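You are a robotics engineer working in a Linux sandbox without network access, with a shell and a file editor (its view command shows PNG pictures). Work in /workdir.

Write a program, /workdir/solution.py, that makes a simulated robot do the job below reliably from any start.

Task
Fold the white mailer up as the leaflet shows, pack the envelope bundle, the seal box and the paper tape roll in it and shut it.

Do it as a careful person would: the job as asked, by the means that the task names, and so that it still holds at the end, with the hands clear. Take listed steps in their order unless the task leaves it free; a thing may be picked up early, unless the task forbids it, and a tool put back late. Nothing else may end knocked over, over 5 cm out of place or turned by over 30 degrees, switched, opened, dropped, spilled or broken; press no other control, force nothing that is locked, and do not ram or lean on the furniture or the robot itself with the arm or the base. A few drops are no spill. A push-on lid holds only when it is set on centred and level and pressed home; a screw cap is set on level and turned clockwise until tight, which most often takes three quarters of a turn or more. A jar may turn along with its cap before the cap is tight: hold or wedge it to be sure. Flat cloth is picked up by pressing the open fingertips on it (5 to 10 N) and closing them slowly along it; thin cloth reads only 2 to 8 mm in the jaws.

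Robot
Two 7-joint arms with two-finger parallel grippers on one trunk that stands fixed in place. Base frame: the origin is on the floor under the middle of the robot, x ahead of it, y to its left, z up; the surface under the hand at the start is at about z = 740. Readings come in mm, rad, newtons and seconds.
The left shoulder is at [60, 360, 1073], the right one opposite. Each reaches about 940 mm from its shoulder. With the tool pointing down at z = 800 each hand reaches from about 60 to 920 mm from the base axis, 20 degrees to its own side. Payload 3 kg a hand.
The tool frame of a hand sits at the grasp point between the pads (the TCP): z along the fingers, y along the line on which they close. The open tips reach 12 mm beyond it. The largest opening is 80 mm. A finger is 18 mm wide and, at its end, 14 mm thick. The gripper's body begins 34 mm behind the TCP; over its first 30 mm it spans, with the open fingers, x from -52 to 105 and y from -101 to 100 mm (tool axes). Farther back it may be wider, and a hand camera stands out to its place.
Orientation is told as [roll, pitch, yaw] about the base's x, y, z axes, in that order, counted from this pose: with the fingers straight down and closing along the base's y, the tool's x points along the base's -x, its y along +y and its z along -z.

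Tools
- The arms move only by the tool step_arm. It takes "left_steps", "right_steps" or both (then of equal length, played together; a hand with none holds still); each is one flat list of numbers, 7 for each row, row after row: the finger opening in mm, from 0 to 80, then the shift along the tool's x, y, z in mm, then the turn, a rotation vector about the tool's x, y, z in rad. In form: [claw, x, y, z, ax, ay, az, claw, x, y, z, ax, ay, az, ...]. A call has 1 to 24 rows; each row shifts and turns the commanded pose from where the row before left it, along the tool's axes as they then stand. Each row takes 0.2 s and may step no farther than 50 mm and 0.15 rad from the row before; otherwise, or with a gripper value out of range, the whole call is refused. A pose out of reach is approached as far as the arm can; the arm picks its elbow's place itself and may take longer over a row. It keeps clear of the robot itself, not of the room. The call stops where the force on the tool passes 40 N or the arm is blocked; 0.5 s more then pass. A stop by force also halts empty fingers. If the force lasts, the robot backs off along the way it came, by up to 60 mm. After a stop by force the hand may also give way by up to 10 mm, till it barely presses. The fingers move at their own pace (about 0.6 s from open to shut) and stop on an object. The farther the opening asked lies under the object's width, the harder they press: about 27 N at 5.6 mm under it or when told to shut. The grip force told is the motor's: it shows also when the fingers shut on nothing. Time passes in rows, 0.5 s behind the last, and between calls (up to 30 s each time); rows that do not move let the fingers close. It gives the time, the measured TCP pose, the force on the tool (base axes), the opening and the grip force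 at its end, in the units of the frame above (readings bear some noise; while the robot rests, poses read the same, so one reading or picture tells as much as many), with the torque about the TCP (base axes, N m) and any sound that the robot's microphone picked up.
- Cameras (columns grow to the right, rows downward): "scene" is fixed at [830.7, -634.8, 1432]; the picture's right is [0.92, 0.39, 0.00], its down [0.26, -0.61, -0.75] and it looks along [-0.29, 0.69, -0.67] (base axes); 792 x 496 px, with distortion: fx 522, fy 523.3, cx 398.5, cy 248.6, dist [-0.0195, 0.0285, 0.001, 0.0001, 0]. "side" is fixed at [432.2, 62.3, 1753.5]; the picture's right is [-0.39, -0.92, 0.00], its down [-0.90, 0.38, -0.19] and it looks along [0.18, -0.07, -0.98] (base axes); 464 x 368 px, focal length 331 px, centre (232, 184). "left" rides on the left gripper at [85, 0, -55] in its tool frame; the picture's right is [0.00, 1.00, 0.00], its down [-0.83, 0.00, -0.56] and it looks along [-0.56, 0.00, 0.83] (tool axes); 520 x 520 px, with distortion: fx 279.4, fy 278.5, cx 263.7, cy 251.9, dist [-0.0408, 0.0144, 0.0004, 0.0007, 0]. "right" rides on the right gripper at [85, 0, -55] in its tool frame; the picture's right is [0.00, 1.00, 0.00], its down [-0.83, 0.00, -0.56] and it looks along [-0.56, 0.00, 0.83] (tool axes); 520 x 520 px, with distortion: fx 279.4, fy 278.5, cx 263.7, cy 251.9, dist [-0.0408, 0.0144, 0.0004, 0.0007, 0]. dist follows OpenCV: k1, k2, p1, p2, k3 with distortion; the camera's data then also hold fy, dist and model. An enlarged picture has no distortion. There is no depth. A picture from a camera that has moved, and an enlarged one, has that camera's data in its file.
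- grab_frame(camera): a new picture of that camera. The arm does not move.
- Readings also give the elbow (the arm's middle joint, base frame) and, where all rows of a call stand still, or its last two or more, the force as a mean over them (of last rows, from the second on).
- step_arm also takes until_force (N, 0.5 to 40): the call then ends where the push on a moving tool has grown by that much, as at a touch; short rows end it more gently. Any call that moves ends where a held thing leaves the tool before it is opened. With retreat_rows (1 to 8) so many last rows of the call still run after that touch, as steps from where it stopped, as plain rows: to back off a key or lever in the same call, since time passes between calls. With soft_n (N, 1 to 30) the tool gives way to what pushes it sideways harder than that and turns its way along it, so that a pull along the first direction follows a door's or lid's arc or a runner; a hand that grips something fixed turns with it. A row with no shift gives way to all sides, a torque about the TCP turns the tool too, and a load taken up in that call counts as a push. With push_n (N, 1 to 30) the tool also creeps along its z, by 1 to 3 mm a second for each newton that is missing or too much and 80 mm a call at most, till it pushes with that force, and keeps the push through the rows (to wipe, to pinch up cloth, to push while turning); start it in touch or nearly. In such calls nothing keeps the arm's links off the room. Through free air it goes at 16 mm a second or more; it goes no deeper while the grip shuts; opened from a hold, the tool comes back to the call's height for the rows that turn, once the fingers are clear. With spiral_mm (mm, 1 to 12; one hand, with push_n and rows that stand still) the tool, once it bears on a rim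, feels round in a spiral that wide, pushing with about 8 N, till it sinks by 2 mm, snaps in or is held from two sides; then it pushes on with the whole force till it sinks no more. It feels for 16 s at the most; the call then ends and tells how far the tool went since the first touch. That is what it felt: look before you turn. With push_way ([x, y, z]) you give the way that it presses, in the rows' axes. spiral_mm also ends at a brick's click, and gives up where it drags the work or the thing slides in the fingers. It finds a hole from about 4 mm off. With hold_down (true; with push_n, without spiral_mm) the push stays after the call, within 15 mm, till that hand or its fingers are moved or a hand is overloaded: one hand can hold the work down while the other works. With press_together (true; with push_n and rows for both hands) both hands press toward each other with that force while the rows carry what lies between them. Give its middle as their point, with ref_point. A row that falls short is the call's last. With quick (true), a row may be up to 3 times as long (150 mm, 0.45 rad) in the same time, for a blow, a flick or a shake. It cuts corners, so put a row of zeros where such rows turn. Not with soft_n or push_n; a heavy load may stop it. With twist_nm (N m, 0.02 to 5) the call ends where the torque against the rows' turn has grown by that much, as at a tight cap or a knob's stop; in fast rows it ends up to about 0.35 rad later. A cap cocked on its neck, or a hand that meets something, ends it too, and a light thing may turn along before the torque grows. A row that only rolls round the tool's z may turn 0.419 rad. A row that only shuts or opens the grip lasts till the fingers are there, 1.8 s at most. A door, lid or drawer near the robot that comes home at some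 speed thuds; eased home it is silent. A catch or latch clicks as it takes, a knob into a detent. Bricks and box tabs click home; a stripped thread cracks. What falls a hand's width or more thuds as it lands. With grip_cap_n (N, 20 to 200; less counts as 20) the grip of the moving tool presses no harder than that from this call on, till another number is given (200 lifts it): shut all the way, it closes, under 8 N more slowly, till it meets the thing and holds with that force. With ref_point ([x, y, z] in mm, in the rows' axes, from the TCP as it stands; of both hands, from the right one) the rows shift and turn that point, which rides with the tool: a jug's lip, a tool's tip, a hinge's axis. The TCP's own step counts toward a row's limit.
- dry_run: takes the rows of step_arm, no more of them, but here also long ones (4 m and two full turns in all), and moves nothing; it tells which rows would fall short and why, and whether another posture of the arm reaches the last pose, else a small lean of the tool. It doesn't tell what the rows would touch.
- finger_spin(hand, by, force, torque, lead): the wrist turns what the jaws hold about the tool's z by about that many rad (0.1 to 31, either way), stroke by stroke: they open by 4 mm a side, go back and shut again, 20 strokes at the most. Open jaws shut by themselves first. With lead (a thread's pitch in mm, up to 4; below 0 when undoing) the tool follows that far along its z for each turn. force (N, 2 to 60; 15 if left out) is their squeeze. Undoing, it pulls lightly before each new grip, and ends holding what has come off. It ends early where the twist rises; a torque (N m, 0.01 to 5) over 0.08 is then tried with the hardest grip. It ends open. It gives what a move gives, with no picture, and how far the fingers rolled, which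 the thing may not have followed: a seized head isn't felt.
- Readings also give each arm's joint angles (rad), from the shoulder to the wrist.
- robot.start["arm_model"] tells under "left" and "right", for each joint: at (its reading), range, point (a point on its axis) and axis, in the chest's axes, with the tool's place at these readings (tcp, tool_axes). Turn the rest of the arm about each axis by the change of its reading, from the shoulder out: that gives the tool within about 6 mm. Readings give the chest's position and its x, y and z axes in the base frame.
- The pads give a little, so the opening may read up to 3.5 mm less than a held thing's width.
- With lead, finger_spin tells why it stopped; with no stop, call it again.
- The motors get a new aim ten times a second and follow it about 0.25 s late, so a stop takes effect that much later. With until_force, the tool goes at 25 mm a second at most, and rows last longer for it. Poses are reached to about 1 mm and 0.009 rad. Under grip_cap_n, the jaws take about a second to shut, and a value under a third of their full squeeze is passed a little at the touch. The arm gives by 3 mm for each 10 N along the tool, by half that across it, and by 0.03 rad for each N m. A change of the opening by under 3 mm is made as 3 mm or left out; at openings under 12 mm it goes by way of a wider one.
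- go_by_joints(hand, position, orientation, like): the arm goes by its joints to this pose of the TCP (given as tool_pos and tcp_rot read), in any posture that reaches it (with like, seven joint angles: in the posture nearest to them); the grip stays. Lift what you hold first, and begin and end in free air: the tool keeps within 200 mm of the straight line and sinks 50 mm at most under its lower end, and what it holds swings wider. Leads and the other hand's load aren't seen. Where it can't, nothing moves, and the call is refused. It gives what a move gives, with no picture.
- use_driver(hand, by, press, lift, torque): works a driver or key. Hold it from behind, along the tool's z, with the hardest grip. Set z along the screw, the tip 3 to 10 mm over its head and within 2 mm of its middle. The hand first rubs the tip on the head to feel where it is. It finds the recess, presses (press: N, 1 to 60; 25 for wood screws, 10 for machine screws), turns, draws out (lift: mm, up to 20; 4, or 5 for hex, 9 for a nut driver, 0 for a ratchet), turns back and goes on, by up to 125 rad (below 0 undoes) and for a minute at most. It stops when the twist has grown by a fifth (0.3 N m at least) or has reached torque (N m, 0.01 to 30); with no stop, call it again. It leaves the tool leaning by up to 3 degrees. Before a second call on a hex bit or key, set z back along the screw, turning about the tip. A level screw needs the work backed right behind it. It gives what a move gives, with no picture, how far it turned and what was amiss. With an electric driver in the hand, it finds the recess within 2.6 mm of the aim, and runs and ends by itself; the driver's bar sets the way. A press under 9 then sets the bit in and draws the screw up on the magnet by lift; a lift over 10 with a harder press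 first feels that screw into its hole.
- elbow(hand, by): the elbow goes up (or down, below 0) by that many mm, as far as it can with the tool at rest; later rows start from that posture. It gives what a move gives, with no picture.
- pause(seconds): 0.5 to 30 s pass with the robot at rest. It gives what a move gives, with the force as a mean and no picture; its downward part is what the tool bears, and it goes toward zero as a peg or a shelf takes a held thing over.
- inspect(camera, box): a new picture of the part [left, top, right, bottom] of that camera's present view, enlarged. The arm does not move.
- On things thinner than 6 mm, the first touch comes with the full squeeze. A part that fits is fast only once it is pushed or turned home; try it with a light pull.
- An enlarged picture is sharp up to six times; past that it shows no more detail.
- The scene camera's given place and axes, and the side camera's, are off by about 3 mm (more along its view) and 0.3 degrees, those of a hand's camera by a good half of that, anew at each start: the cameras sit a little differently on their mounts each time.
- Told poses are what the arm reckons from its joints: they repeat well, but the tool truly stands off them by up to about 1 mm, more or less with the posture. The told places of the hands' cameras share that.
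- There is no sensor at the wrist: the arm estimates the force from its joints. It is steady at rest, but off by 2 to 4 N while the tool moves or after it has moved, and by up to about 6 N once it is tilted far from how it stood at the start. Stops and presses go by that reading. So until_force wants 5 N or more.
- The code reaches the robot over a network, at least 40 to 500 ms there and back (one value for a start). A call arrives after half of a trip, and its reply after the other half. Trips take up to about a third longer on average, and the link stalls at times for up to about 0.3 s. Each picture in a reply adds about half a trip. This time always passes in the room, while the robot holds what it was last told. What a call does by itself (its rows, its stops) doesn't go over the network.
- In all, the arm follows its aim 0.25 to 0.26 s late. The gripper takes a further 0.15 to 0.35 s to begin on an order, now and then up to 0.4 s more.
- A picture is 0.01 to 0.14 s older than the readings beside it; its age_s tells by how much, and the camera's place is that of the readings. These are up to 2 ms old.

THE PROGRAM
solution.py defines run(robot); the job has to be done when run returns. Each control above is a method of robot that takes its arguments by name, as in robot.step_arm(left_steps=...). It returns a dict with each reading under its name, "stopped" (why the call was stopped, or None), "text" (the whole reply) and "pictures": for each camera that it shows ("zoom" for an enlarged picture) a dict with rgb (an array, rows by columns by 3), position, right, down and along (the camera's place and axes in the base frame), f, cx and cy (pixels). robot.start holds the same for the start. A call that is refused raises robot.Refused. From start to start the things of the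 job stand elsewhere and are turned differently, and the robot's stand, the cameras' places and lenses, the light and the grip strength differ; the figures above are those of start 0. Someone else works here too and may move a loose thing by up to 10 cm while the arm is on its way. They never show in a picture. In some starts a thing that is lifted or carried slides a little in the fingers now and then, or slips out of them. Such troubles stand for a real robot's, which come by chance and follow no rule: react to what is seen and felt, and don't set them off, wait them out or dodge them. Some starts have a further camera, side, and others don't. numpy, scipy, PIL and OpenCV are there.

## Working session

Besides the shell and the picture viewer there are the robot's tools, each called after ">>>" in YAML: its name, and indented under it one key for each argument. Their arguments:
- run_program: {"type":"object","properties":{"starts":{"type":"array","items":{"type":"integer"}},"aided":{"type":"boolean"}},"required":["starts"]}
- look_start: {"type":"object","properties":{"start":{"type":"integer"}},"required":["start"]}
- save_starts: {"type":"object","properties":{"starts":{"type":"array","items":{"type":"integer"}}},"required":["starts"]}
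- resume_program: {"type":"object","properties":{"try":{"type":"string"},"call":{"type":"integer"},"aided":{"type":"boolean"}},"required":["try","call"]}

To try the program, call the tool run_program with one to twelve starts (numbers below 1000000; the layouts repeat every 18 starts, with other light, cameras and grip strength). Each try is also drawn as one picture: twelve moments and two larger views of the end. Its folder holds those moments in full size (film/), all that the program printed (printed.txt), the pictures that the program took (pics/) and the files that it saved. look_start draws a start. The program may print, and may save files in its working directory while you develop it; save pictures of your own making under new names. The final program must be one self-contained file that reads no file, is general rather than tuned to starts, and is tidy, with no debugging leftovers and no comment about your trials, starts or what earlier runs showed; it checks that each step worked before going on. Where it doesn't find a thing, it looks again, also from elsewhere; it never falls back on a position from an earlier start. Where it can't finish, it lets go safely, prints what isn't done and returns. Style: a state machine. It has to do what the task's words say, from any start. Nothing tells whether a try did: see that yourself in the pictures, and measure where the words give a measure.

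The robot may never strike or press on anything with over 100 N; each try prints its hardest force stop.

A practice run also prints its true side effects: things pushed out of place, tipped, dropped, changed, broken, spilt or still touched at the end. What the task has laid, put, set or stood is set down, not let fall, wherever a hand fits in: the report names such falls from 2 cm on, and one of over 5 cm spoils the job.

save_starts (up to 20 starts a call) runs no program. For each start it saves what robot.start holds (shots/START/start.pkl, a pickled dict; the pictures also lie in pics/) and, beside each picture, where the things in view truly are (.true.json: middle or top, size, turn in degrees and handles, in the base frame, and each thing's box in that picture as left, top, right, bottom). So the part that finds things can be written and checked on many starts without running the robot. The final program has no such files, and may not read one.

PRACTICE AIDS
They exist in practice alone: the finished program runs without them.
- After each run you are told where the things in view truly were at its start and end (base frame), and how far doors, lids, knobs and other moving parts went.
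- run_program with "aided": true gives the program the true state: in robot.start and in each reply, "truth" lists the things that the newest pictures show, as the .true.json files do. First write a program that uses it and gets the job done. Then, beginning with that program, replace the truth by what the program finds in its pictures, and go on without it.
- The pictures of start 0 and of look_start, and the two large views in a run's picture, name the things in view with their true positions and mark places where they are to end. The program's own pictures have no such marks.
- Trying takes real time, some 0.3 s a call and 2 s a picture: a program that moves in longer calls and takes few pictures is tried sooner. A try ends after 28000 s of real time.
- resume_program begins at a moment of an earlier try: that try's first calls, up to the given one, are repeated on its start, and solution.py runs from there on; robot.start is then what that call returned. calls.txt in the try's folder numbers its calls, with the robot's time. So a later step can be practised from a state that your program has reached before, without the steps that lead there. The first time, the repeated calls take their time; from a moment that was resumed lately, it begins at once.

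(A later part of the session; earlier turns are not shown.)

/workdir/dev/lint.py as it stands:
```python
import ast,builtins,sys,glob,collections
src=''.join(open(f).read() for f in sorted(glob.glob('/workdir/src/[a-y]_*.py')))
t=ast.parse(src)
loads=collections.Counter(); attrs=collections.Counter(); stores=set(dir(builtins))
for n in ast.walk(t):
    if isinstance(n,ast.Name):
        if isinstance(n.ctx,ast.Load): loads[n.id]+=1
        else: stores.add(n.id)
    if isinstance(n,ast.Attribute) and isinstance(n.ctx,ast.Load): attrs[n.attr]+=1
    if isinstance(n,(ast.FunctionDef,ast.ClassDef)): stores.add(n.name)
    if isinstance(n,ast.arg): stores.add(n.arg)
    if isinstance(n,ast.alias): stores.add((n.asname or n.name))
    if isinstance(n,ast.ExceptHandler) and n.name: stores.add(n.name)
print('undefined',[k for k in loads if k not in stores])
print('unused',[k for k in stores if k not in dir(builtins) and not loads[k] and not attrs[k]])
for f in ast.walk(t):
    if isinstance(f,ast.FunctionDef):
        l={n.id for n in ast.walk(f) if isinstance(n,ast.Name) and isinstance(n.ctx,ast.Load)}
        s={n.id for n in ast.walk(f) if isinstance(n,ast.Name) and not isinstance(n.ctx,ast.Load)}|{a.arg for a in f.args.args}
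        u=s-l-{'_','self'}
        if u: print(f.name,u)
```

>>> resume_program:
  try: "057_start203"
  call: 295
  aided: true

```text
start 203: the program ran to its end; ended at 1232 s after 305 calls; force stops 0; side effects: none; picture: runs/070_start203/film.png
truly, at the start (base frame, mm): white mailer middle [645.0, -19.0, 741.0], turned -175.0 degrees; envelope bundle middle [509.0, 253.0, 748.0], turned 90.0 degrees; white mailer inside top [645.0, -23.0, 743.0], turned -175.0 degrees; seal box middle [735.0, 184.0, 748.0], turned -41.0 degrees; paper tape roll middle [490.0, -314.0, 748.0], turned -21.0 degrees; white mailer right lid wing middle [566.0, -192.0, 741.0], turned to 0.0 degrees (shut 90.0, open 0.0); white mailer right back ear middle [551.0, -110.0, 741.0], turned to 0.0 degrees (shut 90.0, open 0.0); white mailer lid middle [661.0, -183.0, 741.0], turned to -0.0 degrees (shut 90.0, open 0.0); white mailer back wall middle [653.0, -102.0, 741.0], turned to -0.0 degrees (shut 90.0, open 0.0); white mailer right outer wall middle [531.0, -30.0, 741.0], turned to -0.0 degrees (shut 90.0, open 0.0); white mailer right wall top middle [496.0, -33.0, 741.0], turned to -0.0 degrees (shut 90.0, open 0.0); white mailer tuck flap middle [668.0, -260.0, 741.0], turned to -0.0 degrees (shut 90.0, open 0.0); white mailer right inner wall middle [462.0, -37.0, 741.0], turned to -0.0 degrees (shut 90.0, open 0.0); white mailer left lid wing middle [755.0, -174.0, 741.0], turned to 0.0 degrees (shut 90.0, open 0.0); white mailer right front ear middle [535.0, 52.0, 741.0], turned to -0.0 degrees (shut 90.0, open 0.0); gusset envelope left flap middle [600.0, -380.0, 741.0], turned to -0.0 degrees (shut 90.0, open 0.0)
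truly, at the end (base frame, mm): white mailer middle [538.0, -78.0, 741.0], turned -93.0 degrees; white mailer inside top [542.0, -78.0, 743.0], turned -93.0 degrees; seal box middle [532.0, -78.0, 768.0], turned -2.0 degrees; paper tape roll middle [533.0, -77.0, 784.0], turned -53.0 degrees; gusset envelope bottom flap middle [483.0, -500.0, 741.0], turned to 0.0 degrees (shut 90.0, open 0.0); gusset envelope bottom gusset middle [531.0, -500.0, 741.0], turned to 0.0 degrees (shut 90.0, open 0.0); gusset envelope left gusset middle [600.0, -410.0, 741.0], turned to -0.0 degrees (shut 90.0, open 0.0); gusset envelope left flap middle [600.0, -380.0, 741.0], turned to -0.0 degrees (shut 90.0, open 0.0); gusset envelope middle [600.0, -500.0, 741.0], turned -90.0 degrees; white mailer right wall top middle [533.0, -158.0, 805.0], turned to 87.1 degrees (shut 90.0, open 0.0); white mailer left wall top middle [542.0, 2.0, 805.0], turned to 86.5 degrees (shut 90.0, open 0.0); white mailer right front ear middle [504.0, -156.0, 772.0], turned to 89.4 degrees (shut 90.0, open 0.0); white mailer right outer wall middle [533.0, -161.0, 773.0], turned to 89.6 degrees (shut 90.0, open 0.0); white mailer left outer wall middle [542.0, 5.0, 773.0], turned to 89.6 degrees (shut 90.0, open 0.0); white mailer right inner wall middle [534.0, -154.0, 774.0], turned to 92.3 degrees (shut 90.0, open 0.0); white mailer left inner wall middle [542.0, -2.0, 774.0], turned to 92.8 degrees (shut 90.0, open 0.0)
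truly, parts that move: white mailer right lid wing turns from 90 (shut) to 0 (open) degrees: 0 at the start, -1.2 to 171 on the way, 98.7 at the end; white mailer right back ear turns from 90 (shut) to 0 (open) degrees: 0 at the start, 0 to 89.5 on the way, 89.5 at the end; white mailer lid turns from 90 (shut) to 0 (open) degrees: -0 at the start, -43.4 to 91.5 on the way, 91.5 at the end; white mailer back wall turns from 90 (shut) to 0 (open) degrees: -0 at the start, -0 to 91.1 on the way, 91 at the end; white mailer right outer wall turns from 90 (shut) to 0 (open) degrees: -0 at the start, -0 to 89.6 on the way, 89.6 at the end; white mailer right wall top turns from 90 (shut) to 0 (open) degrees: -0 at the start, -0 to 88.2 on the way, 87.1 at the end; white mailer tuck flap turns from 90 (shut) to 0 (open) degrees: -0 at the start, -1 to 115.5 on the way, 88.1 at the end; white mailer right inner wall turns from 90 (shut) to 0 (open) degrees: -0 at the start, -0 to 92.3 on the way, 92.3 at the end
While packing the three things: the jaws do not hold the thing.
While packing the three things: the jaws do not hold the thing.
While packing the three things: the jaws do not hold the thing.
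The mailer is folded, packed and shut.
```

>>> resume_program:
  try: "057_start207"
  call: 291
  aided: true

```text
start 207: the program ran to its end; ended at 1366 s after 395 calls; force stops 0; side effects: none; picture: runs/071_start207/film.png
truly, at the start (base frame, mm): white mailer middle [576.0, 91.0, 741.0], turned -175.0 degrees; envelope bundle middle [497.0, 275.0, 748.0], turned 44.0 degrees; white mailer inside top [576.0, 87.0, 743.0], turned -175.0 degrees; seal box middle [700.0, 276.0, 748.0], turned 158.0 degrees; paper tape roll middle [504.0, -310.0, 748.0], turned 15.0 degrees; white mailer right lid wing middle [494.0, -80.0, 741.0], turned to 0.0 degrees (shut 90.0, open 0.0); white mailer lid middle [589.0, -73.0, 741.0], turned to -0.0 degrees (shut 90.0, open 0.0); white mailer tuck flap middle [595.0, -150.0, 741.0], turned to -0.0 degrees (shut 90.0, open 0.0); white mailer right back ear middle [480.0, 2.0, 741.0], turned to 0.0 degrees (shut 90.0, open 0.0); white mailer back wall middle [582.0, 8.0, 741.0], turned to -0.0 degrees (shut 90.0, open 0.0); white mailer left lid wing middle [684.0, -65.0, 741.0], turned to 0.0 degrees (shut 90.0, open 0.0); white mailer right outer wall middle [461.0, 82.0, 741.0], turned to -0.0 degrees (shut 90.0, open 0.0); white mailer left back ear middle [685.0, 18.0, 741.0], turned to 0.0 degrees (shut 90.0, open 0.0); white mailer front wall middle [569.0, 174.0, 741.0], turned to 0.0 degrees (shut 90.0, open 0.0); white mailer right wall top middle [426.0, 79.0, 741.0], turned to -0.0 degrees (shut 90.0, open 0.0); white mailer left front ear middle [672.0, 181.0, 741.0], turned to -0.0 degrees (shut 90.0, open 0.0)
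truly, at the end (base frame, mm): white mailer middle [537.0, -85.0, 741.0], turned -92.0 degrees; white mailer inside top [541.0, -85.0, 743.0], turned -92.0 degrees; paper tape roll middle [534.0, -86.0, 784.0], turned -48.0 degrees; gusset envelope bottom flap middle [483.0, -500.0, 741.0], turned to 0.0 degrees (shut 90.0, open 0.0); gusset envelope bottom gusset middle [531.0, -500.0, 741.0], turned to 0.0 degrees (shut 90.0, open 0.0); gusset envelope left gusset middle [600.0, -410.0, 741.0], turned to -0.0 degrees (shut 90.0, open 0.0); gusset envelope left flap middle [600.0, -380.0, 741.0], turned to -0.0 degrees (shut 90.0, open 0.0); gusset envelope middle [600.0, -500.0, 741.0], turned -90.0 degrees; white mailer right wall top middle [534.0, -165.0, 805.0], turned to 86.9 degrees (shut 90.0, open 0.0); white mailer left wall top middle [540.0, -5.0, 805.0], turned to 88.6 degrees (shut 90.0, open 0.0); white mailer left front ear middle [510.0, -4.0, 772.0], turned to 89.4 degrees (shut 90.0, open 0.0); white mailer right front ear middle [505.0, -164.0, 772.0], turned to 89.4 degrees (shut 90.0, open 0.0); white mailer right outer wall middle [534.0, -169.0, 773.0], turned to 89.6 degrees (shut 90.0, open 0.0); white mailer left outer wall middle [540.0, -2.0, 773.0], turned to 89.6 degrees (shut 90.0, open 0.0); gusset envelope right gusset middle [600.0, -590.0, 741.0], turned to -0.0 degrees (shut 90.0, open 0.0); white mailer right inner wall middle [534.0, -161.0, 774.0], turned to 92.4 degrees (shut 90.0, open 0.0)
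truly, parts that move: white mailer right lid wing turns from 90 (shut) to 0 (open) degrees: 0 at the start, 0 to 167.9 on the way, 94.8 at the end; white mailer lid turns from 90 (shut) to 0 (open) degrees: -0 at the start, -43 to 91.5 on the way, 91.4 at the end; white mailer tuck flap turns from 90 (shut) to 0 (open) degrees: -0 at the start, -0.2 to 120.8 on the way, 88.2 at the end; white mailer right back ear turns from 90 (shut) to 0 (open) degrees: 0 at the start, 0 to 89.5 on the way, 89.5 at the end; white mailer back wall turns from 90 (shut) to 0 (open) degrees: -0 at the start, -0 to 91.2 on the way, 91.1 at the end; white mailer left lid wing turns from 90 (shut) to 0 (open) degrees: 0 at the start, 0 to 167.9 on the way, 95.7 at the end; white mailer right outer wall turns from 90 (shut) to 0 (open) degrees: -0 at the start, -0 to 90.2 on the way, 89.6 at the end; white mailer left back ear turns from 90 (shut) to 0 (open) degrees: 0 at the start, 0 to 90.1 on the way, 89.5 at the end
While packing the three things: the jaws do not hold the thing.
While packing the three things: the jaws do not hold the thing.
While packing the three things: the jaws do not hold the thing.
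The mailer is folded, packed and shut.
```

```bash
cd /workdir && ls src dev | head -80
```

```text
dev:
B
L
P
S
S2
_res.py
c1.py
c2.py
c3.py
c4.py
c5.py
c6.py
cam.py
chk.py
e1.py
e10.py
e11.py
e12.py
e13.py
e14.py
e15.py
e16.py
e17.py
e18.py
e2.py
e20.py
e21.py
e22.py
e23.py
e24.py
e25.py
e26.py
e27.py
e28.py
e29.py
e3.py
e30.py
e31.py
e32.py
e33.py
e34.py
e4.py
e5.py
e6.py
e60.py
e61.py
e7.py
e8.py
e9.py
ed.py
ends.py
final_062.py
geo.py
inj.py
inj2.py
j.py
k2.py
kin.py
ksim.py
lib.py
lint.py
locks.py
map.py
mk.sh
mk2.sh
mont.py
o1.py
o2.py
ops.py
ov.py
piv.py
res.py
res2.py
slips.py
src_050
src_053
src_054
src_055
src_056
```

```bash
cd /workdir && dev/S2 070_start203 1 30 2>&1 | head -80; wc -l src/*.py; diff <(cat src/[a-y]_*.py) dev/final_062.py | head -300
```

```text
INJECT drop 0 79 66 0
 ~ envelope bundle [539. 6. 815. 89. 0.]
[316] 675s _ilay:2117 L[531 6 824]F[ 1 -1 -1]o56 | ([546, -73], -91, 0) lw=4 l=5 
 ~ envelope bundle [539. 6. 815. 89. 3.]
[317] 677s _ilay:2118 L[531 6 824]F[ 1 -1 -1]o72 | ([546, -73], -91, 0) lw=4 l=5 
[318] 679s _ilay:2118 L[532 126 848]F[-1 0 0]o0 | ([546, -73], -91, 0) lw=4 l=5 
PRINT While packing the three things: the jaws do not hold the thing.
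[321] 685s back_off:1733 L[526 127 907]F[ 1 -1 -1]o25 | ([546, -73], -91, 0) lw=4 l=5 
 SPOT brown r=45 base=65 (array([537.5, 5.8]), 89) ([539, 6, 815], 89, 3)
[336] 713s hover_at_rim:1314 L[534 177 844]F[ 1 -2 0]o80 | ([546, -73], -91, 0) lw=4 l=5 
[337] 714s hover_at_rim:1314 L[534 176 844]F[-1 -2 1]o80 | ([546, -73], -91, 0) lw=4 l=5 
[338] 716s hover_at_rim:1315 L[531 6 843]F[-1 0 0]o80 | ([546, -73], -91, 0) lw=4 l=5 
[339] 717s pick:1334 L[531 6 844]F[-1 1 0]o80 | ([546, -73], -91, 0) lw=4 l=5 
[340] 718s pick:1335 L[530 6 822]F[ 0 -1 1]o80 | ([546, -73], -91, 0) lw=4 l=5 
[341] 720s pick:1338 L[531 6 822]F[2 0 0]o56 | ([546, -73], -91, 0) lw=4 l=5 
 ~ envelope bundle [539. 6. 844. 89. 3.]
[343] 722s pick:1340 L[531 6 850]F[ 0 0 -2]o56 | ([546, -73], -91, 0) lw=4 l=5 
 ~ envelope bundle [542. 176. 844. 89. 3.]
[344] 724s bring:1372 L[534 177 850]F[ 1 -1 0]o56 | ([546, -73], -91, 0) lw=4 l=5 
 ~ envelope bundle [543. 176. 778. 89. 3.]
[345] 727s bring:1373 L[534 177 784]F[ 0 -1 1]o56 | ([546, -73], -91, 0) lw=4 l=5 
[346] 728s bring:1373 L[534 177 786]F[-1 -1 0]o56 | ([546, -73], -91, 0) lw=4 l=5 
 ~ envelope bundle [538. -73. 835. 89. 3.]
[354] 742s lay:1381 L[529 -73 842]F[2 0 0]o56 | ([546, -73], -91, 0) l=5 
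 ~ envelope bundle [550. -74. 768. 89. 4.]
[355] 746s lay:1384 L[541 -74 774]F[ 1 -1 1]o56 | ([546, -73], -91, 0) l=5 
 ~ envelope bundle [550. -74. 751. 89. 0.]
[356] 747s lay:1389 L[542 -74 774]F[1 0 1]o66 | ([546, -73], -91, 0) l=5 
[357] 748s lay:1390 L[529 -73 846]F[1 1 0]o66 | ([546, -73], -91, 0) l=5 
 INSIDE brown True (array([ 0.5, 5.8, 11. ]), 0)
   298 src/a_base.py
   156 src/b_model.py
   400 src/c_eyes.py
   536 src/d_ops.py
   109 src/e_plan.py
   494 src/f_job.py
   115 src/z_dev.py
  2108 total
312d311
< RIM_TOP = RIM + CARD / 2
726,727c725,726
< def find_thing(view, thing, near, radius, base):
<     """The frame of a thing that lies `base` over the table within `radius` of `near`, and its match (up to 1)."""
---
> def find_thing(view, thing, near, radius):
>     """The frame of a thing that lies on the table within `radius` of `near`, and how well it matches (to 1)."""
730c729
<     middle = vec(*near[:2], TABLE + base + thing.height)
---
>     middle = vec(*near[:2], TABLE + thing.height)
752c751
< def spot_thing(views, thing, near, radius, base=0.0):
---
> def spot_thing(views, thing, near, radius):
756c755
<         place, match = find_thing(view, thing, near, radius, base)
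---
>         place, match = find_thing(view, thing, near, radius)
758c757
<             finds.append(find_thing(view, thing, place.origin, 20, base))
---
>             finds.append(find_thing(view, thing, place.origin, 20))
771,779d769
< def spot_on_rim(view, thing, mailer):
<     """The frame of a thing whose colour hides part of a rim, or None."""
<     for side in SIDES:
<         rim = mailer.place([[(side * 80, v, RIM_TOP) for v in range(-45, 46)]])
<         if likeness(thing, view.sample(rim)).sum() > 12:
<             return spot_thing([view], thing, rim[0, 45], 45, RIM_TOP)
<     return None
< 
< 
1230c1220
<         pose = box.pose((side * 78, 0, RIM_TOP + 7), attitude(side_heading(side), 40), 60, LEAD)
---
>         pose = box.pose((side * 78, 0, RIM + CARD / 2 + 7), attitude(side_heading(side), 40), 60, LEAD)
1285,1286c1275
< # It is taken from `base` over the table.
< Grasp = namedtuple('Grasp', 'frame width reach base', defaults=[0.0])
---
> Grasp = namedtuple('Grasp', 'frame width reach')
1294,1300d1282
< def rim_grasp(thing, place, box):
<     """A thing on a rim is taken square to the mailer, where the hand clears the lid."""
<     square = Frame(*place.origin[:2], place.yaw - wrap(4 * (place.yaw - box.yaw)) / 4)
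<     width = np.ptp(box.local(footprint(thing, square))[:, 0])
<     return Grasp(Frame(*place.origin[:2], box.yaw), width, thing.reach, RIM_TOP)
< 
< 
1311,1316d1292
<     def hover_at_rim(self, hand, grasp, side):
<         """From the side, which keeps the hand in front of the lid."""
<         over = grasp_pose(grasp.frame, -grasp.reach, grasp.base + 22, 80)
<         self.arms.travel({hand: over.shifted(grasp.frame.R[:, 0] * side * 170)}, 120)
<         self.arms.move(hand, over, step=25)
< 
1321,1322c1297
<         self.arms.travel({hand: on_top.shifted(EZ * 8 + box.R[:, 0] * side * 70)}, 130)
<         self.arms.move(hand, on_top.shifted(EZ * 8), step=10)
---
>         self.arms.travel({hand: on_top.shifted(EZ * 8)}, 130)
1332c1307
<             return grasp_pose(grasp.frame, -grasp.reach, grasp.base + height, opening)
---
>             return grasp_pose(grasp.frame, -grasp.reach, height, opening)
1334c1309
<         arms.move(hand, at(22, opening), step=12)
---
>         arms.move(hand, at(58, opening), at(22, opening), step=20)
1379,1380c1354
<         way = [grasp_pose(box, -22, z, 0).shifted(box.R[:, 0] * side * u)
<                for u, z in ((250, 28), (140, 28), (125, 84), (0, 84))]
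---
>         way = [grasp_pose(box, -22, z, 0).shifted(box.R[:, 0] * side * u) for u, z in ((140, 28), (125, 84), (0, 84))]
1664,1665c1638,1639
<     def look_in(self):
<         """A picture of the open mailer from above."""
---
>     def inside(self, thing, height):
>         """Does the thing lie in the mailer?"""
1669c1643
<         return self.eyes.snap(hand, patch(box, -135, 135, -65, 65))
---
>         return lies_in(self.eyes.snap(hand, patch(box, -90, 90, -60, 60)), thing, box, height)
1749,1751c1723
<             if self.locked and abs(u) < 190 and abs(v) < 70:
<                 if abs(u) < HALF_LENGTH:
<                     raise Trouble(f'the {thing.name} lies between the walls')
---
>             if self.locked and HALF_LENGTH < abs(u) < 190 and abs(v) < 70:
1766,1773d1737
<     def take_off_rim(self, thing, place):
<         hand, grasp = self.hand_for(place.origin), rim_grasp(thing, place, self.mailer)
<         self.stand_aside([OTHER[hand]])
<         self.packer.hover_at_rim(hand, grasp, -OUTWARD[hand])
<         self.carried = hand, grasp
<         self.packer.pick(hand, grasp)
<         return hand, grasp
< 
1922,1928c1886,1889
<         what, on_rim = 'packing the ' + thing.name, None
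<         if self.tries[what]:
<             view = self.look_in()
<             on_rim = spot_on_rim(view, thing, self.mailer)
<             if not on_rim and lies_in(view, thing, self.mailer, height):
<                 self.packed.append(thing)
<                 return 'pack'
---
>         what = 'packing the ' + thing.name
>         if self.tries[what] and self.inside(thing, height):
>             self.packed.append(thing)
>             return 'pack'
1930c1891
<         hand, grasp = self.take_off_rim(thing, on_rim) if on_rim else self.take(thing)
---
>         hand, grasp = self.take(thing)
```

```bash
cd /workdir && cat src/[a-y]_*.py > solution.py && python3 dev/lint.py; awk 'length>120{print FILENAME": "FNR}' solution.py; grep -n -i -E "truth|open\(|pickle|INJECT|debug|start ?[0-9]|TODO|imwrite" solution.py; wc solution.py; cp solution.py dev/final_072.py; rm -rf dev/src_072; cp -r src dev/src_072; python3 -c "import ast;ast.parse(open('solution.py').read())"; sed -n 1,420p solution.py
```

```text
undefined []
unused ['pack', 'wings', 'ears', 'park', 'align', 'survey', '_']
 1993 11763 96868 solution.py
"""Fold the white mailer, pack the three things in it and shut it."""
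import re
from collections import Counter, namedtuple

import cv2
import numpy as np
from scipy.optimize import least_squares
from scipy.spatial.distance import cdist
from scipy.spatial.transform import Rotation

EX, EY, EZ = np.eye(3)
HANDS = ('left', 'right')
OUTWARD = {'left': 1, 'right': -1}
TABLE = 740.0       # nominal height of the table top; the hands feel the exact one
OVER_ALL = 260.0    # at this height a hand clears the standing lid
TIP = 11.5          # from the TCP to the end of a finger
FINGER = 13.5       # a fingertip's thickness; it is 2 * HALF wide
HALF = 9.0
DOWN = np.diag([-1.0, 1.0, -1.0])


class Trouble(Exception):
    """A step did not go as planned."""


# ---------------------------------------------------------------- geometry

def vec(*values):
    return np.array(values, float)


def unit(vectors):
    return vectors / (np.linalg.norm(vectors, axis=-1, keepdims=True) + 1e-9)


def cos(degrees):
    return np.cos(np.radians(degrees))


def sin(degrees):
    return np.sin(np.radians(degrees))


def wrap(degrees):
    return (degrees + 180) % 360 - 180


def rot(axis, degrees):
    return Rotation.from_rotvec(np.asarray(axis, float) * np.radians(degrees)).as_matrix()


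def rotvec(R):
    return Rotation.from_matrix(R).as_rotvec()


def bearing(direction):
    return np.degrees(np.arctan2(direction[1], direction[0]))


def attitude(heading, lean=0.0, roll=0.0):
    """Tool axes: fingers down, the camera's side toward `heading`; the hand then leans that
    way by `lean`, and sideways by `roll` (toward the tool's +y)."""
    return rot(EZ, heading - 180) @ rot(EY, -lean) @ rot(EX, -roll) @ DOWN


class Pose(namedtuple('Pose', 'p R opening')):
    """Place and axes of a TCP, with the opening of the jaws."""

    def shifted(self, by):
        return self._replace(p=self.p + by)

    def opened(self, opening):
        return self._replace(opening=opening)

    def toward(self, other, share):
        turn = Rotation.from_rotvec(rotvec(self.R.T @ other.R) * share).as_matrix()
        return Pose(self.p + (other.p - self.p) * share, self.R @ turn, other.opening)


class Frame:
    """A frame that lies on the table: u along its yaw, v to the left of that, z up."""

    def __init__(self, x, y, yaw):
        self.origin = vec(x, y, TABLE)
        self.yaw = yaw
        self.R = rot(EZ, yaw)

    def place(self, points):
        return np.asarray(points, float) @ self.R.T + self.origin

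    def local(self, points):
        return (np.asarray(points, float) - self.origin) @ self.R

    def pose(self, point, R, opening, part=(0, 0, 0)):
        """The pose that puts `part` of the hand (tool axes) at `point` of this frame."""
        return Pose(self.place(vec(*point) - R @ vec(*part)), self.R @ R, opening)

    def near(self, other, distance, turn):
        return np.linalg.norm(self.origin - other.origin) < distance and abs(wrap(self.yaw - other.yaw)) < turn

    def toward(self, other, share):
        x, y, _ = self.origin + (other.origin - self.origin) * share
        return Frame(x, y, self.yaw + wrap(other.yaw - self.yaw) * share)


# ---------------------------------------------------------------- the arms

SHOULDERS = {'left': vec(60, 360), 'right': vec(60, -360)}
ARM_REACH = 780.0   # from the shoulder, seen from above, with the fingers pointing down
ELBOW_OUT = 64.0    # with its elbow swung out so far, a wrist stays well bent and away from the other arm


def overreach(hand, points):
    return np.maximum(0, np.linalg.norm(points[..., :2] - SHOULDERS[hand], axis=-1) - ARM_REACH)


def arm_at(model, angles):
    """The TCP's place, the tool's turn and the elbow's swing to the left, at these joint angles."""
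    R, shift, joints = np.eye(3), np.zeros(3), []
    for axis, point, at, angle in zip(model['axis'], model['point'], model['at'], angles):
        joints.append(R @ point + shift)
        turned = R @ rot(axis, np.degrees(angle - at))
        R, shift = turned, shift + (R - turned) @ point
    upper_arm, line = joints[3] - joints[0], unit(joints[4] - joints[0])
    up = unit(EZ - line * line[2])
    return R @ model['tcp'] + shift, R, bearing((upper_arm @ up, upper_arm @ np.cross(up, line)))


class Arms:
    """Turns lists of poses into step_arm calls and keeps track of where the hands are told to be."""

    def __init__(self, robot):
        self.robot = robot
        self.reply = robot.start
        self.clicks = 0
        self.aim = {hand: self.measured(hand) for hand in HANDS}

    def call(self, name, **arguments):
        try:
            reply = getattr(self.robot, name)(**arguments)
        except self.robot.Refused as refusal:
            raise Trouble(f'{name} was refused: {refusal}')
        if 'left_tool_pos' in reply:
            self.reply = reply
        self.clicks += any('click' in line for line in reply['text'].splitlines() if line.startswith('heard'))
        return reply

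    def measured(self, hand):
        R = Rotation.from_euler('xyz', self.reply[hand + '_tcp_rot']).as_matrix() @ DOWN
        return Pose(vec(*self.reply[hand + '_tool_pos']), R, float(np.clip(self.reply[hand + '_opening'], 0, 80)))

    def force(self, hand):
        return vec(*self.reply[hand + '_wrist_force'])

    def sync(self, hand):
        self.aim[hand] = self.measured(hand).opened(self.aim[hand].opening)

    def _rows(self, hand, way, step, turn):
        rows, last = [], self.aim[hand]
        for pose in way:
            shift, angle = np.linalg.norm(pose.p - last.p), np.linalg.norm(rotvec(last.R.T @ pose.R))
            count = max(1, int(np.ceil(max(shift / step, angle / turn) - 1e-6)))
            rows += [last.toward(pose, (i + 1) / count) for i in range(count)]
            last = pose
        return rows

    def _steps(self, hand, rows):
        steps, last = [], self.aim[hand]
        for pose in rows:
            steps += [pose.opening, *last.R.T @ (pose.p - last.p), *rotvec(last.R.T @ pose.R)]
            last = pose
        return [float(value) for value in steps]

    def play(self, ways, step=40.0, turn=0.14, **options):
        """Play the ways (hand -> poses) until a stop; returns its reason and the rows left over."""
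        rows = {hand: self._rows(hand, way, step, turn) for hand, way in ways.items()}
        count = max(map(len, rows.values()))
        rows = {hand: way + way[-1:] * (count - len(way)) for hand, way in rows.items()}
        for first in range(0, count, 24):
            part = {hand: way[first:first + 24] for hand, way in rows.items()}
            steps = {hand + '_steps': self._steps(hand, way) for hand, way in part.items()}
            reply = self.call('step_arm', **steps, **options)
            if reply['stopped']:
                found = re.search(r'row (\d+)', reply['stopped'])
                at = min(first + (int(found.group(1)) - 1 if found else 0), count - 1)
                for hand, way in rows.items():
                    self.aim[hand] = self.measured(hand).opened(way[at].opening)
                return reply['stopped'], {hand: way[at:] for hand, way in rows.items()}
            for hand in part:
                self.aim[hand] = part[hand][-1]
        return None, None

    def together(self, ways, step=40.0, turn=0.14, jolts=1, **options):
        """Play the ways to their end. So many force stops are taken for jolts; more mean an obstacle."""
        for _ in range(12):
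            stop, ways = self.play(ways, step, turn, **options)
            if not stop:
                return
            jolts -= 'left the tool' not in stop
            if jolts < 0:
                break
        raise Trouble('a hand is blocked')

    def move(self, hand, *way, **options):
        self.together({hand: list(way)}, **options)

    def settle(self, hands):
        """In free air: check that the hands got where they were sent, and reckon on from there."""
        misses = [np.linalg.norm(self.measured(hand).p - self.aim[hand].p) for hand in hands]
        for hand in hands:
            self.sync(hand)
        if max(misses) > 15:
            raise Trouble('a place is out of reach')

    def heading(self, hand, R):
        """The camera's bearing, counted within the range that this wrist can roll through."""
        lowest = 95 if hand == 'right' else -95
        return (bearing(R[:, 0]) - lowest) % 360 + lowest

    def travel(self, goals, height=250.0):
        """Go up to `height` over the table, across, and down to the goals (hand -> pose)."""
        stages = [{}, {}, {}]
        for hand, goal in goals.items():
            start = self.aim[hand]
            level = np.clip(max(start.p[2], goal.p[2]), TABLE + height, TABLE + max(height, OVER_ALL))
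            top0, top1 = (pose.shifted(EZ * max(0, level - pose.p[2])) for pose in (start, goal))
            h0, h1 = self.heading(hand, start.R), self.heading(hand, goal.R)
            plain0, plain1 = top0._replace(R=rot(EZ, -h0) @ start.R), top1._replace(R=rot(EZ, -h1) @ goal.R)
            across = []
            for share in (0.25, 0.5, 0.75, 1):
                pose = plain0.toward(plain1, share)
                across.append(pose._replace(R=rot(EZ, h0 + (h1 - h0) * share) @ pose.R))
            for stage, way in zip(stages, ([top0], across, [goal])):
                stage[hand] = way
        ways = {hand: [] for hand in goals}
        for stage in stages:
            rows = {}
            for hand, way in stage.items():
                kept, self.aim[hand] = self.aim[hand], (ways[hand] or [self.aim[hand]])[-1]
                rows[hand] = self._rows(hand, way, 45.0, 0.14)
                self.aim[hand] = kept
            count = max(map(len, rows.values()))
            for hand in rows:
                ways[hand] += rows[hand] + rows[hand][-1:] * (count - len(rows[hand]))
        self.together({hand: way + way[-1:] * 3 for hand, way in ways.items()}, step=46.0, turn=0.145)
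        self.settle(goals)
        self.together({hand: [goal] for hand, goal in goals.items()})

    def set_elbow(self, hand, swing):
        """High in free air: swing the elbow out by this angle from straight up."""
        model, now = self.robot.start['arm_model'][hand], vec(*self.reply[hand + '_joint angles'])
        place, R, _ = arm_at(model, now)

        def errors(angles):
            new_place, new_R, new_swing = arm_at(model, angles)
            return [*new_place - place, *200 * rotvec(R.T @ new_R), 3 * (OUTWARD[hand] * new_swing - swing)]

        guess = vec(-1.2, 1, 1.7, 2.2, -0.8, 1.3, -0.3) if swing else vec(0.3, 0, 0, 2.2, 0, 1, -0.5)
        like = least_squares(errors, guess, bounds=np.transpose(model['range'])).x
        if np.abs(like - now).max() > 0.2:
            self.call('go_by_joints', hand=hand, position=self.reply[hand + '_tool_pos'],
                      orientation=self.reply[hand + '_tcp_rot'], like=like.tolist())
            self.sync(hand)

    def grip(self, hand, opening, **options):
        self.move(hand, self.aim[hand].opened(opening), **options)

    def wait(self, seconds):
        self.call('pause', seconds=seconds)

    def touch(self, hand, way, reach=12.0):
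        """Feel along `way` until something is met; returns the pose of the touch, or None."""
        stop, _ = self.play({hand: [self.aim[hand].shifted(way * reach)]}, step=1.5, until_force=6)
        if not stop:
            return None
        touched = self.aim[hand]
        self.play({hand: [touched.shifted(-way * 5)]})
        self.sync(hand)
        return touched

    def press(self, hand, newtons=23):
        """Press straight down with this hand and keep pressing."""
        for _ in range(4):
            pose = self.aim[hand]
            stop, _ = self.play({hand: [pose] * 3}, push_n=newtons, hold_down=True, push_way=(-pose.R[2]).tolist())
            self.sync(hand)
            if not stop and self.force(hand)[2] > newtons / 2:
                return
        raise Trouble('the holding hand does not bear on the card')

    def lift_off(self, hand):
        """End a press."""
        clear = self.aim[hand].shifted(EZ * 40)
        for _ in range(2):
            stop, _ = self.play({hand: [clear]})
            self.sync(hand)
            if not stop:
                break


# ---------------------------------------------------------------- the mailer's measures (mm)

CARD = 2.3
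HALF_LENGTH, HALF_DEPTH = 83.3, 51.5    # the floor, to its creases
FRONT_HEIGHT, BACK_HEIGHT = 63.5, 63.1
LID_CHAIN = 219.5                       # back wall, lid and tuck end to end
SIDE_CHAIN = 131.2                      # outer wall, rim and inner wall end to end
SIDE_HALF = 53.0
EAR_TIP = 127.3
PIVOT = vec(0, 43, 0)                   # about this point the flat blank turns in the least room
INNER, RIM = 76.5, 64.15                # where a finished side has the crease of its inner wall
RIM_TOP = RIM + CARD / 2
WING_HINGE = 72.0
LID = 99.6


def on_tuck(lid, tuck, reach, off=0.0):
    """v and z of a point `reach` along the tuck and `off` outside it; the lid's angle counts from upright."""
    return (vec(HALF_DEPTH, BACK_HEIGHT + CARD / 2) + LID * vec(-sin(lid), cos(lid))
            + reach * vec(-sin(lid + tuck), cos(lid + tuck)) + off * vec(cos(lid + tuck), sin(lid + tuck)))


def rectangle(width, length):
    return tuple((u * width / 2, v * length / 2) for u, v in ((1, 1), (-1, 1), (-1, -1), (1, -1)))


def circle(diameter):
    return tuple((diameter / 2 * cos(angle), diameter / 2 * sin(angle)) for angle in range(0, 360, 15))


# A thing is gripped `reach` from its middle, which keeps the hand away from the lid, and laid with its middle
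# `seat` behind that of the floor. `mark` is the part of its top that lacks its colour.
Thing = namedtuple('Thing', 'name colour height reach seat outline mark')
THINGS = (Thing('envelope bundle', 'brown', 17, 14, 4.5, rectangle(56, 87), rectangle(56, 28)),
          Thing('seal box', 'red', 16, 9, -6, rectangle(40, 52), rectangle(1, 1)),
          Thing('paper tape roll', 'blue', 16, 8, -6, circle(46), circle(27)))

# A panel of the flat blank. It turns about `axis` through `hinge`; a positive fold lifts it inward.
Panel = namedtuple('Panel', 'parent hinge axis outline')
SIDES = {1: 'right', -1: 'left'}


def cut_pattern():
    def arc(u, v, radius, start, end):
        return [(u + radius * cos(angle), v + radius * sin(angle)) for angle in np.linspace(start, end, 7)]

    def across(parent, v, way, half):
        return Panel(parent, (0, v), (way, 0), half + [(-u, v) for u, v in half[::-1]])

    panels = {'floor': across(None, 0, 0, [(83.3, -51.5), (83.3, 51.5)]),
              'front wall': across('floor', -51.5, -1, [(79.9, -51.5), (79.9, -114.8)] + arc(0, -114.8, 11, 0, 80)),
              'back wall': across('floor', 51.5, 1, [(79.9, 51.5), (79.9, 114.6)]),
              'lid': across('back wall', 114.6, 1, [(72, 114.6), (72, 214.2)]),
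              'tuck': across('lid', 214.2, 1, [(67.5, 214.2)] + arc(45.5, 249, 22, 0, 90))}
    ear = [(79.9, 55.3), (123.3, 55.3), (127.3, 58.8), (127.3, 97), (101.9, 111.3), (79.9, 112.8)]
    wing = [(72, 118), (82, 119.5), (95, 125), (107, 134), (116.5, 144.5), (123, 155.5), (126, 165), (126, 188.5),
            (72, 207.8)]
    inner = [(153.1, 49), (214.3, 45.6), (214.3, 9.5), (217, 9.5)]
    for side, word in SIDES.items():
        for name, parent, outline in (
                ('front ear', 'front wall', [(u, -v) for u, v in ear]),
                ('back ear', 'back wall', ear),
                ('outer wall', 'floor', [(83.3, 53), (146.3, 53), (146.3, -53), (83.3, -53)]),
                ('rim', word + ' outer wall', [(146.3, 53), (153.1, 53), (153.1, -53), (146.3, -53)]),
                ('inner wall', word + ' rim', inner + [(u, -v) for u, v in inner[::-1]]),
                ('wing', 'lid', wing)):
            outline = [(side * u, v) for u, v in outline]
            panels[f'{word} {name}'] = Panel(parent, (outline[0][0], 0), (0, -side), outline)
    return panels


PANELS = cut_pattern()


def panel_raster():
    """The number of the panel (from 1) at each half millimetre of the flat blank, 0 beside it."""
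    raster = np.zeros((1201, 1201), np.uint8)
    for number, panel in enumerate(PANELS.values(), 1):
        cv2.fillPoly(raster, [np.round(vec(*panel.outline) * 2 + 600).astype(np.int32)], number)
    return raster


RASTER = panel_raster()


def panel_at(points):
    cells = np.clip(points[..., :2] * 2 + 600.5, 0, 1200).astype(int)
    return RASTER[cells[..., 1], cells[..., 0]]


def edge_samples(spacing=6.0):
    """Points along the panels' edges: their panel, place, outward direction, and whether the edge is a cut one."""
    samples = []
    for index, panel in enumerate(PANELS.values()):
        corners = vec(*[(u, v, 0) for u, v in panel.outline])
        for start, end in zip(corners, np.roll(corners, -1, 0)):
            length = np.linalg.norm(end - start)
            outward = np.cross(end - start, EZ) / length
            outward *= 1 if panel_at((start + end) / 2 - outward) == index + 1 else -1
            count = int(length / spacing + 0.5)
            samples += [(index, start + (end - start) * (i + 0.5) / count, outward) for i in range(count)]
    panel, place, outward = map(np.array, zip(*samples))
    return panel, place, outward, panel_at(place + outward) == 0


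EDGE_PANEL, EDGE_PLACE, EDGE_OUTWARD, EDGE_CUT = edge_samples()


class Mailer(Frame):
    """Where the mailer lies and how far each panel is folded (degrees)."""

    def __init__(self, x, y, yaw, folds=None):
        super().__init__(x, y, yaw)
        self.folds = dict.fromkeys(PANELS, 0.0) | (folds or {})

    def at(self, frame):
        return Mailer(*frame.origin[:2], frame.yaw, self.folds)

    def folded(self, folds):
        return Mailer(*self.origin[:2], self.yaw, self.folds | folds)
```

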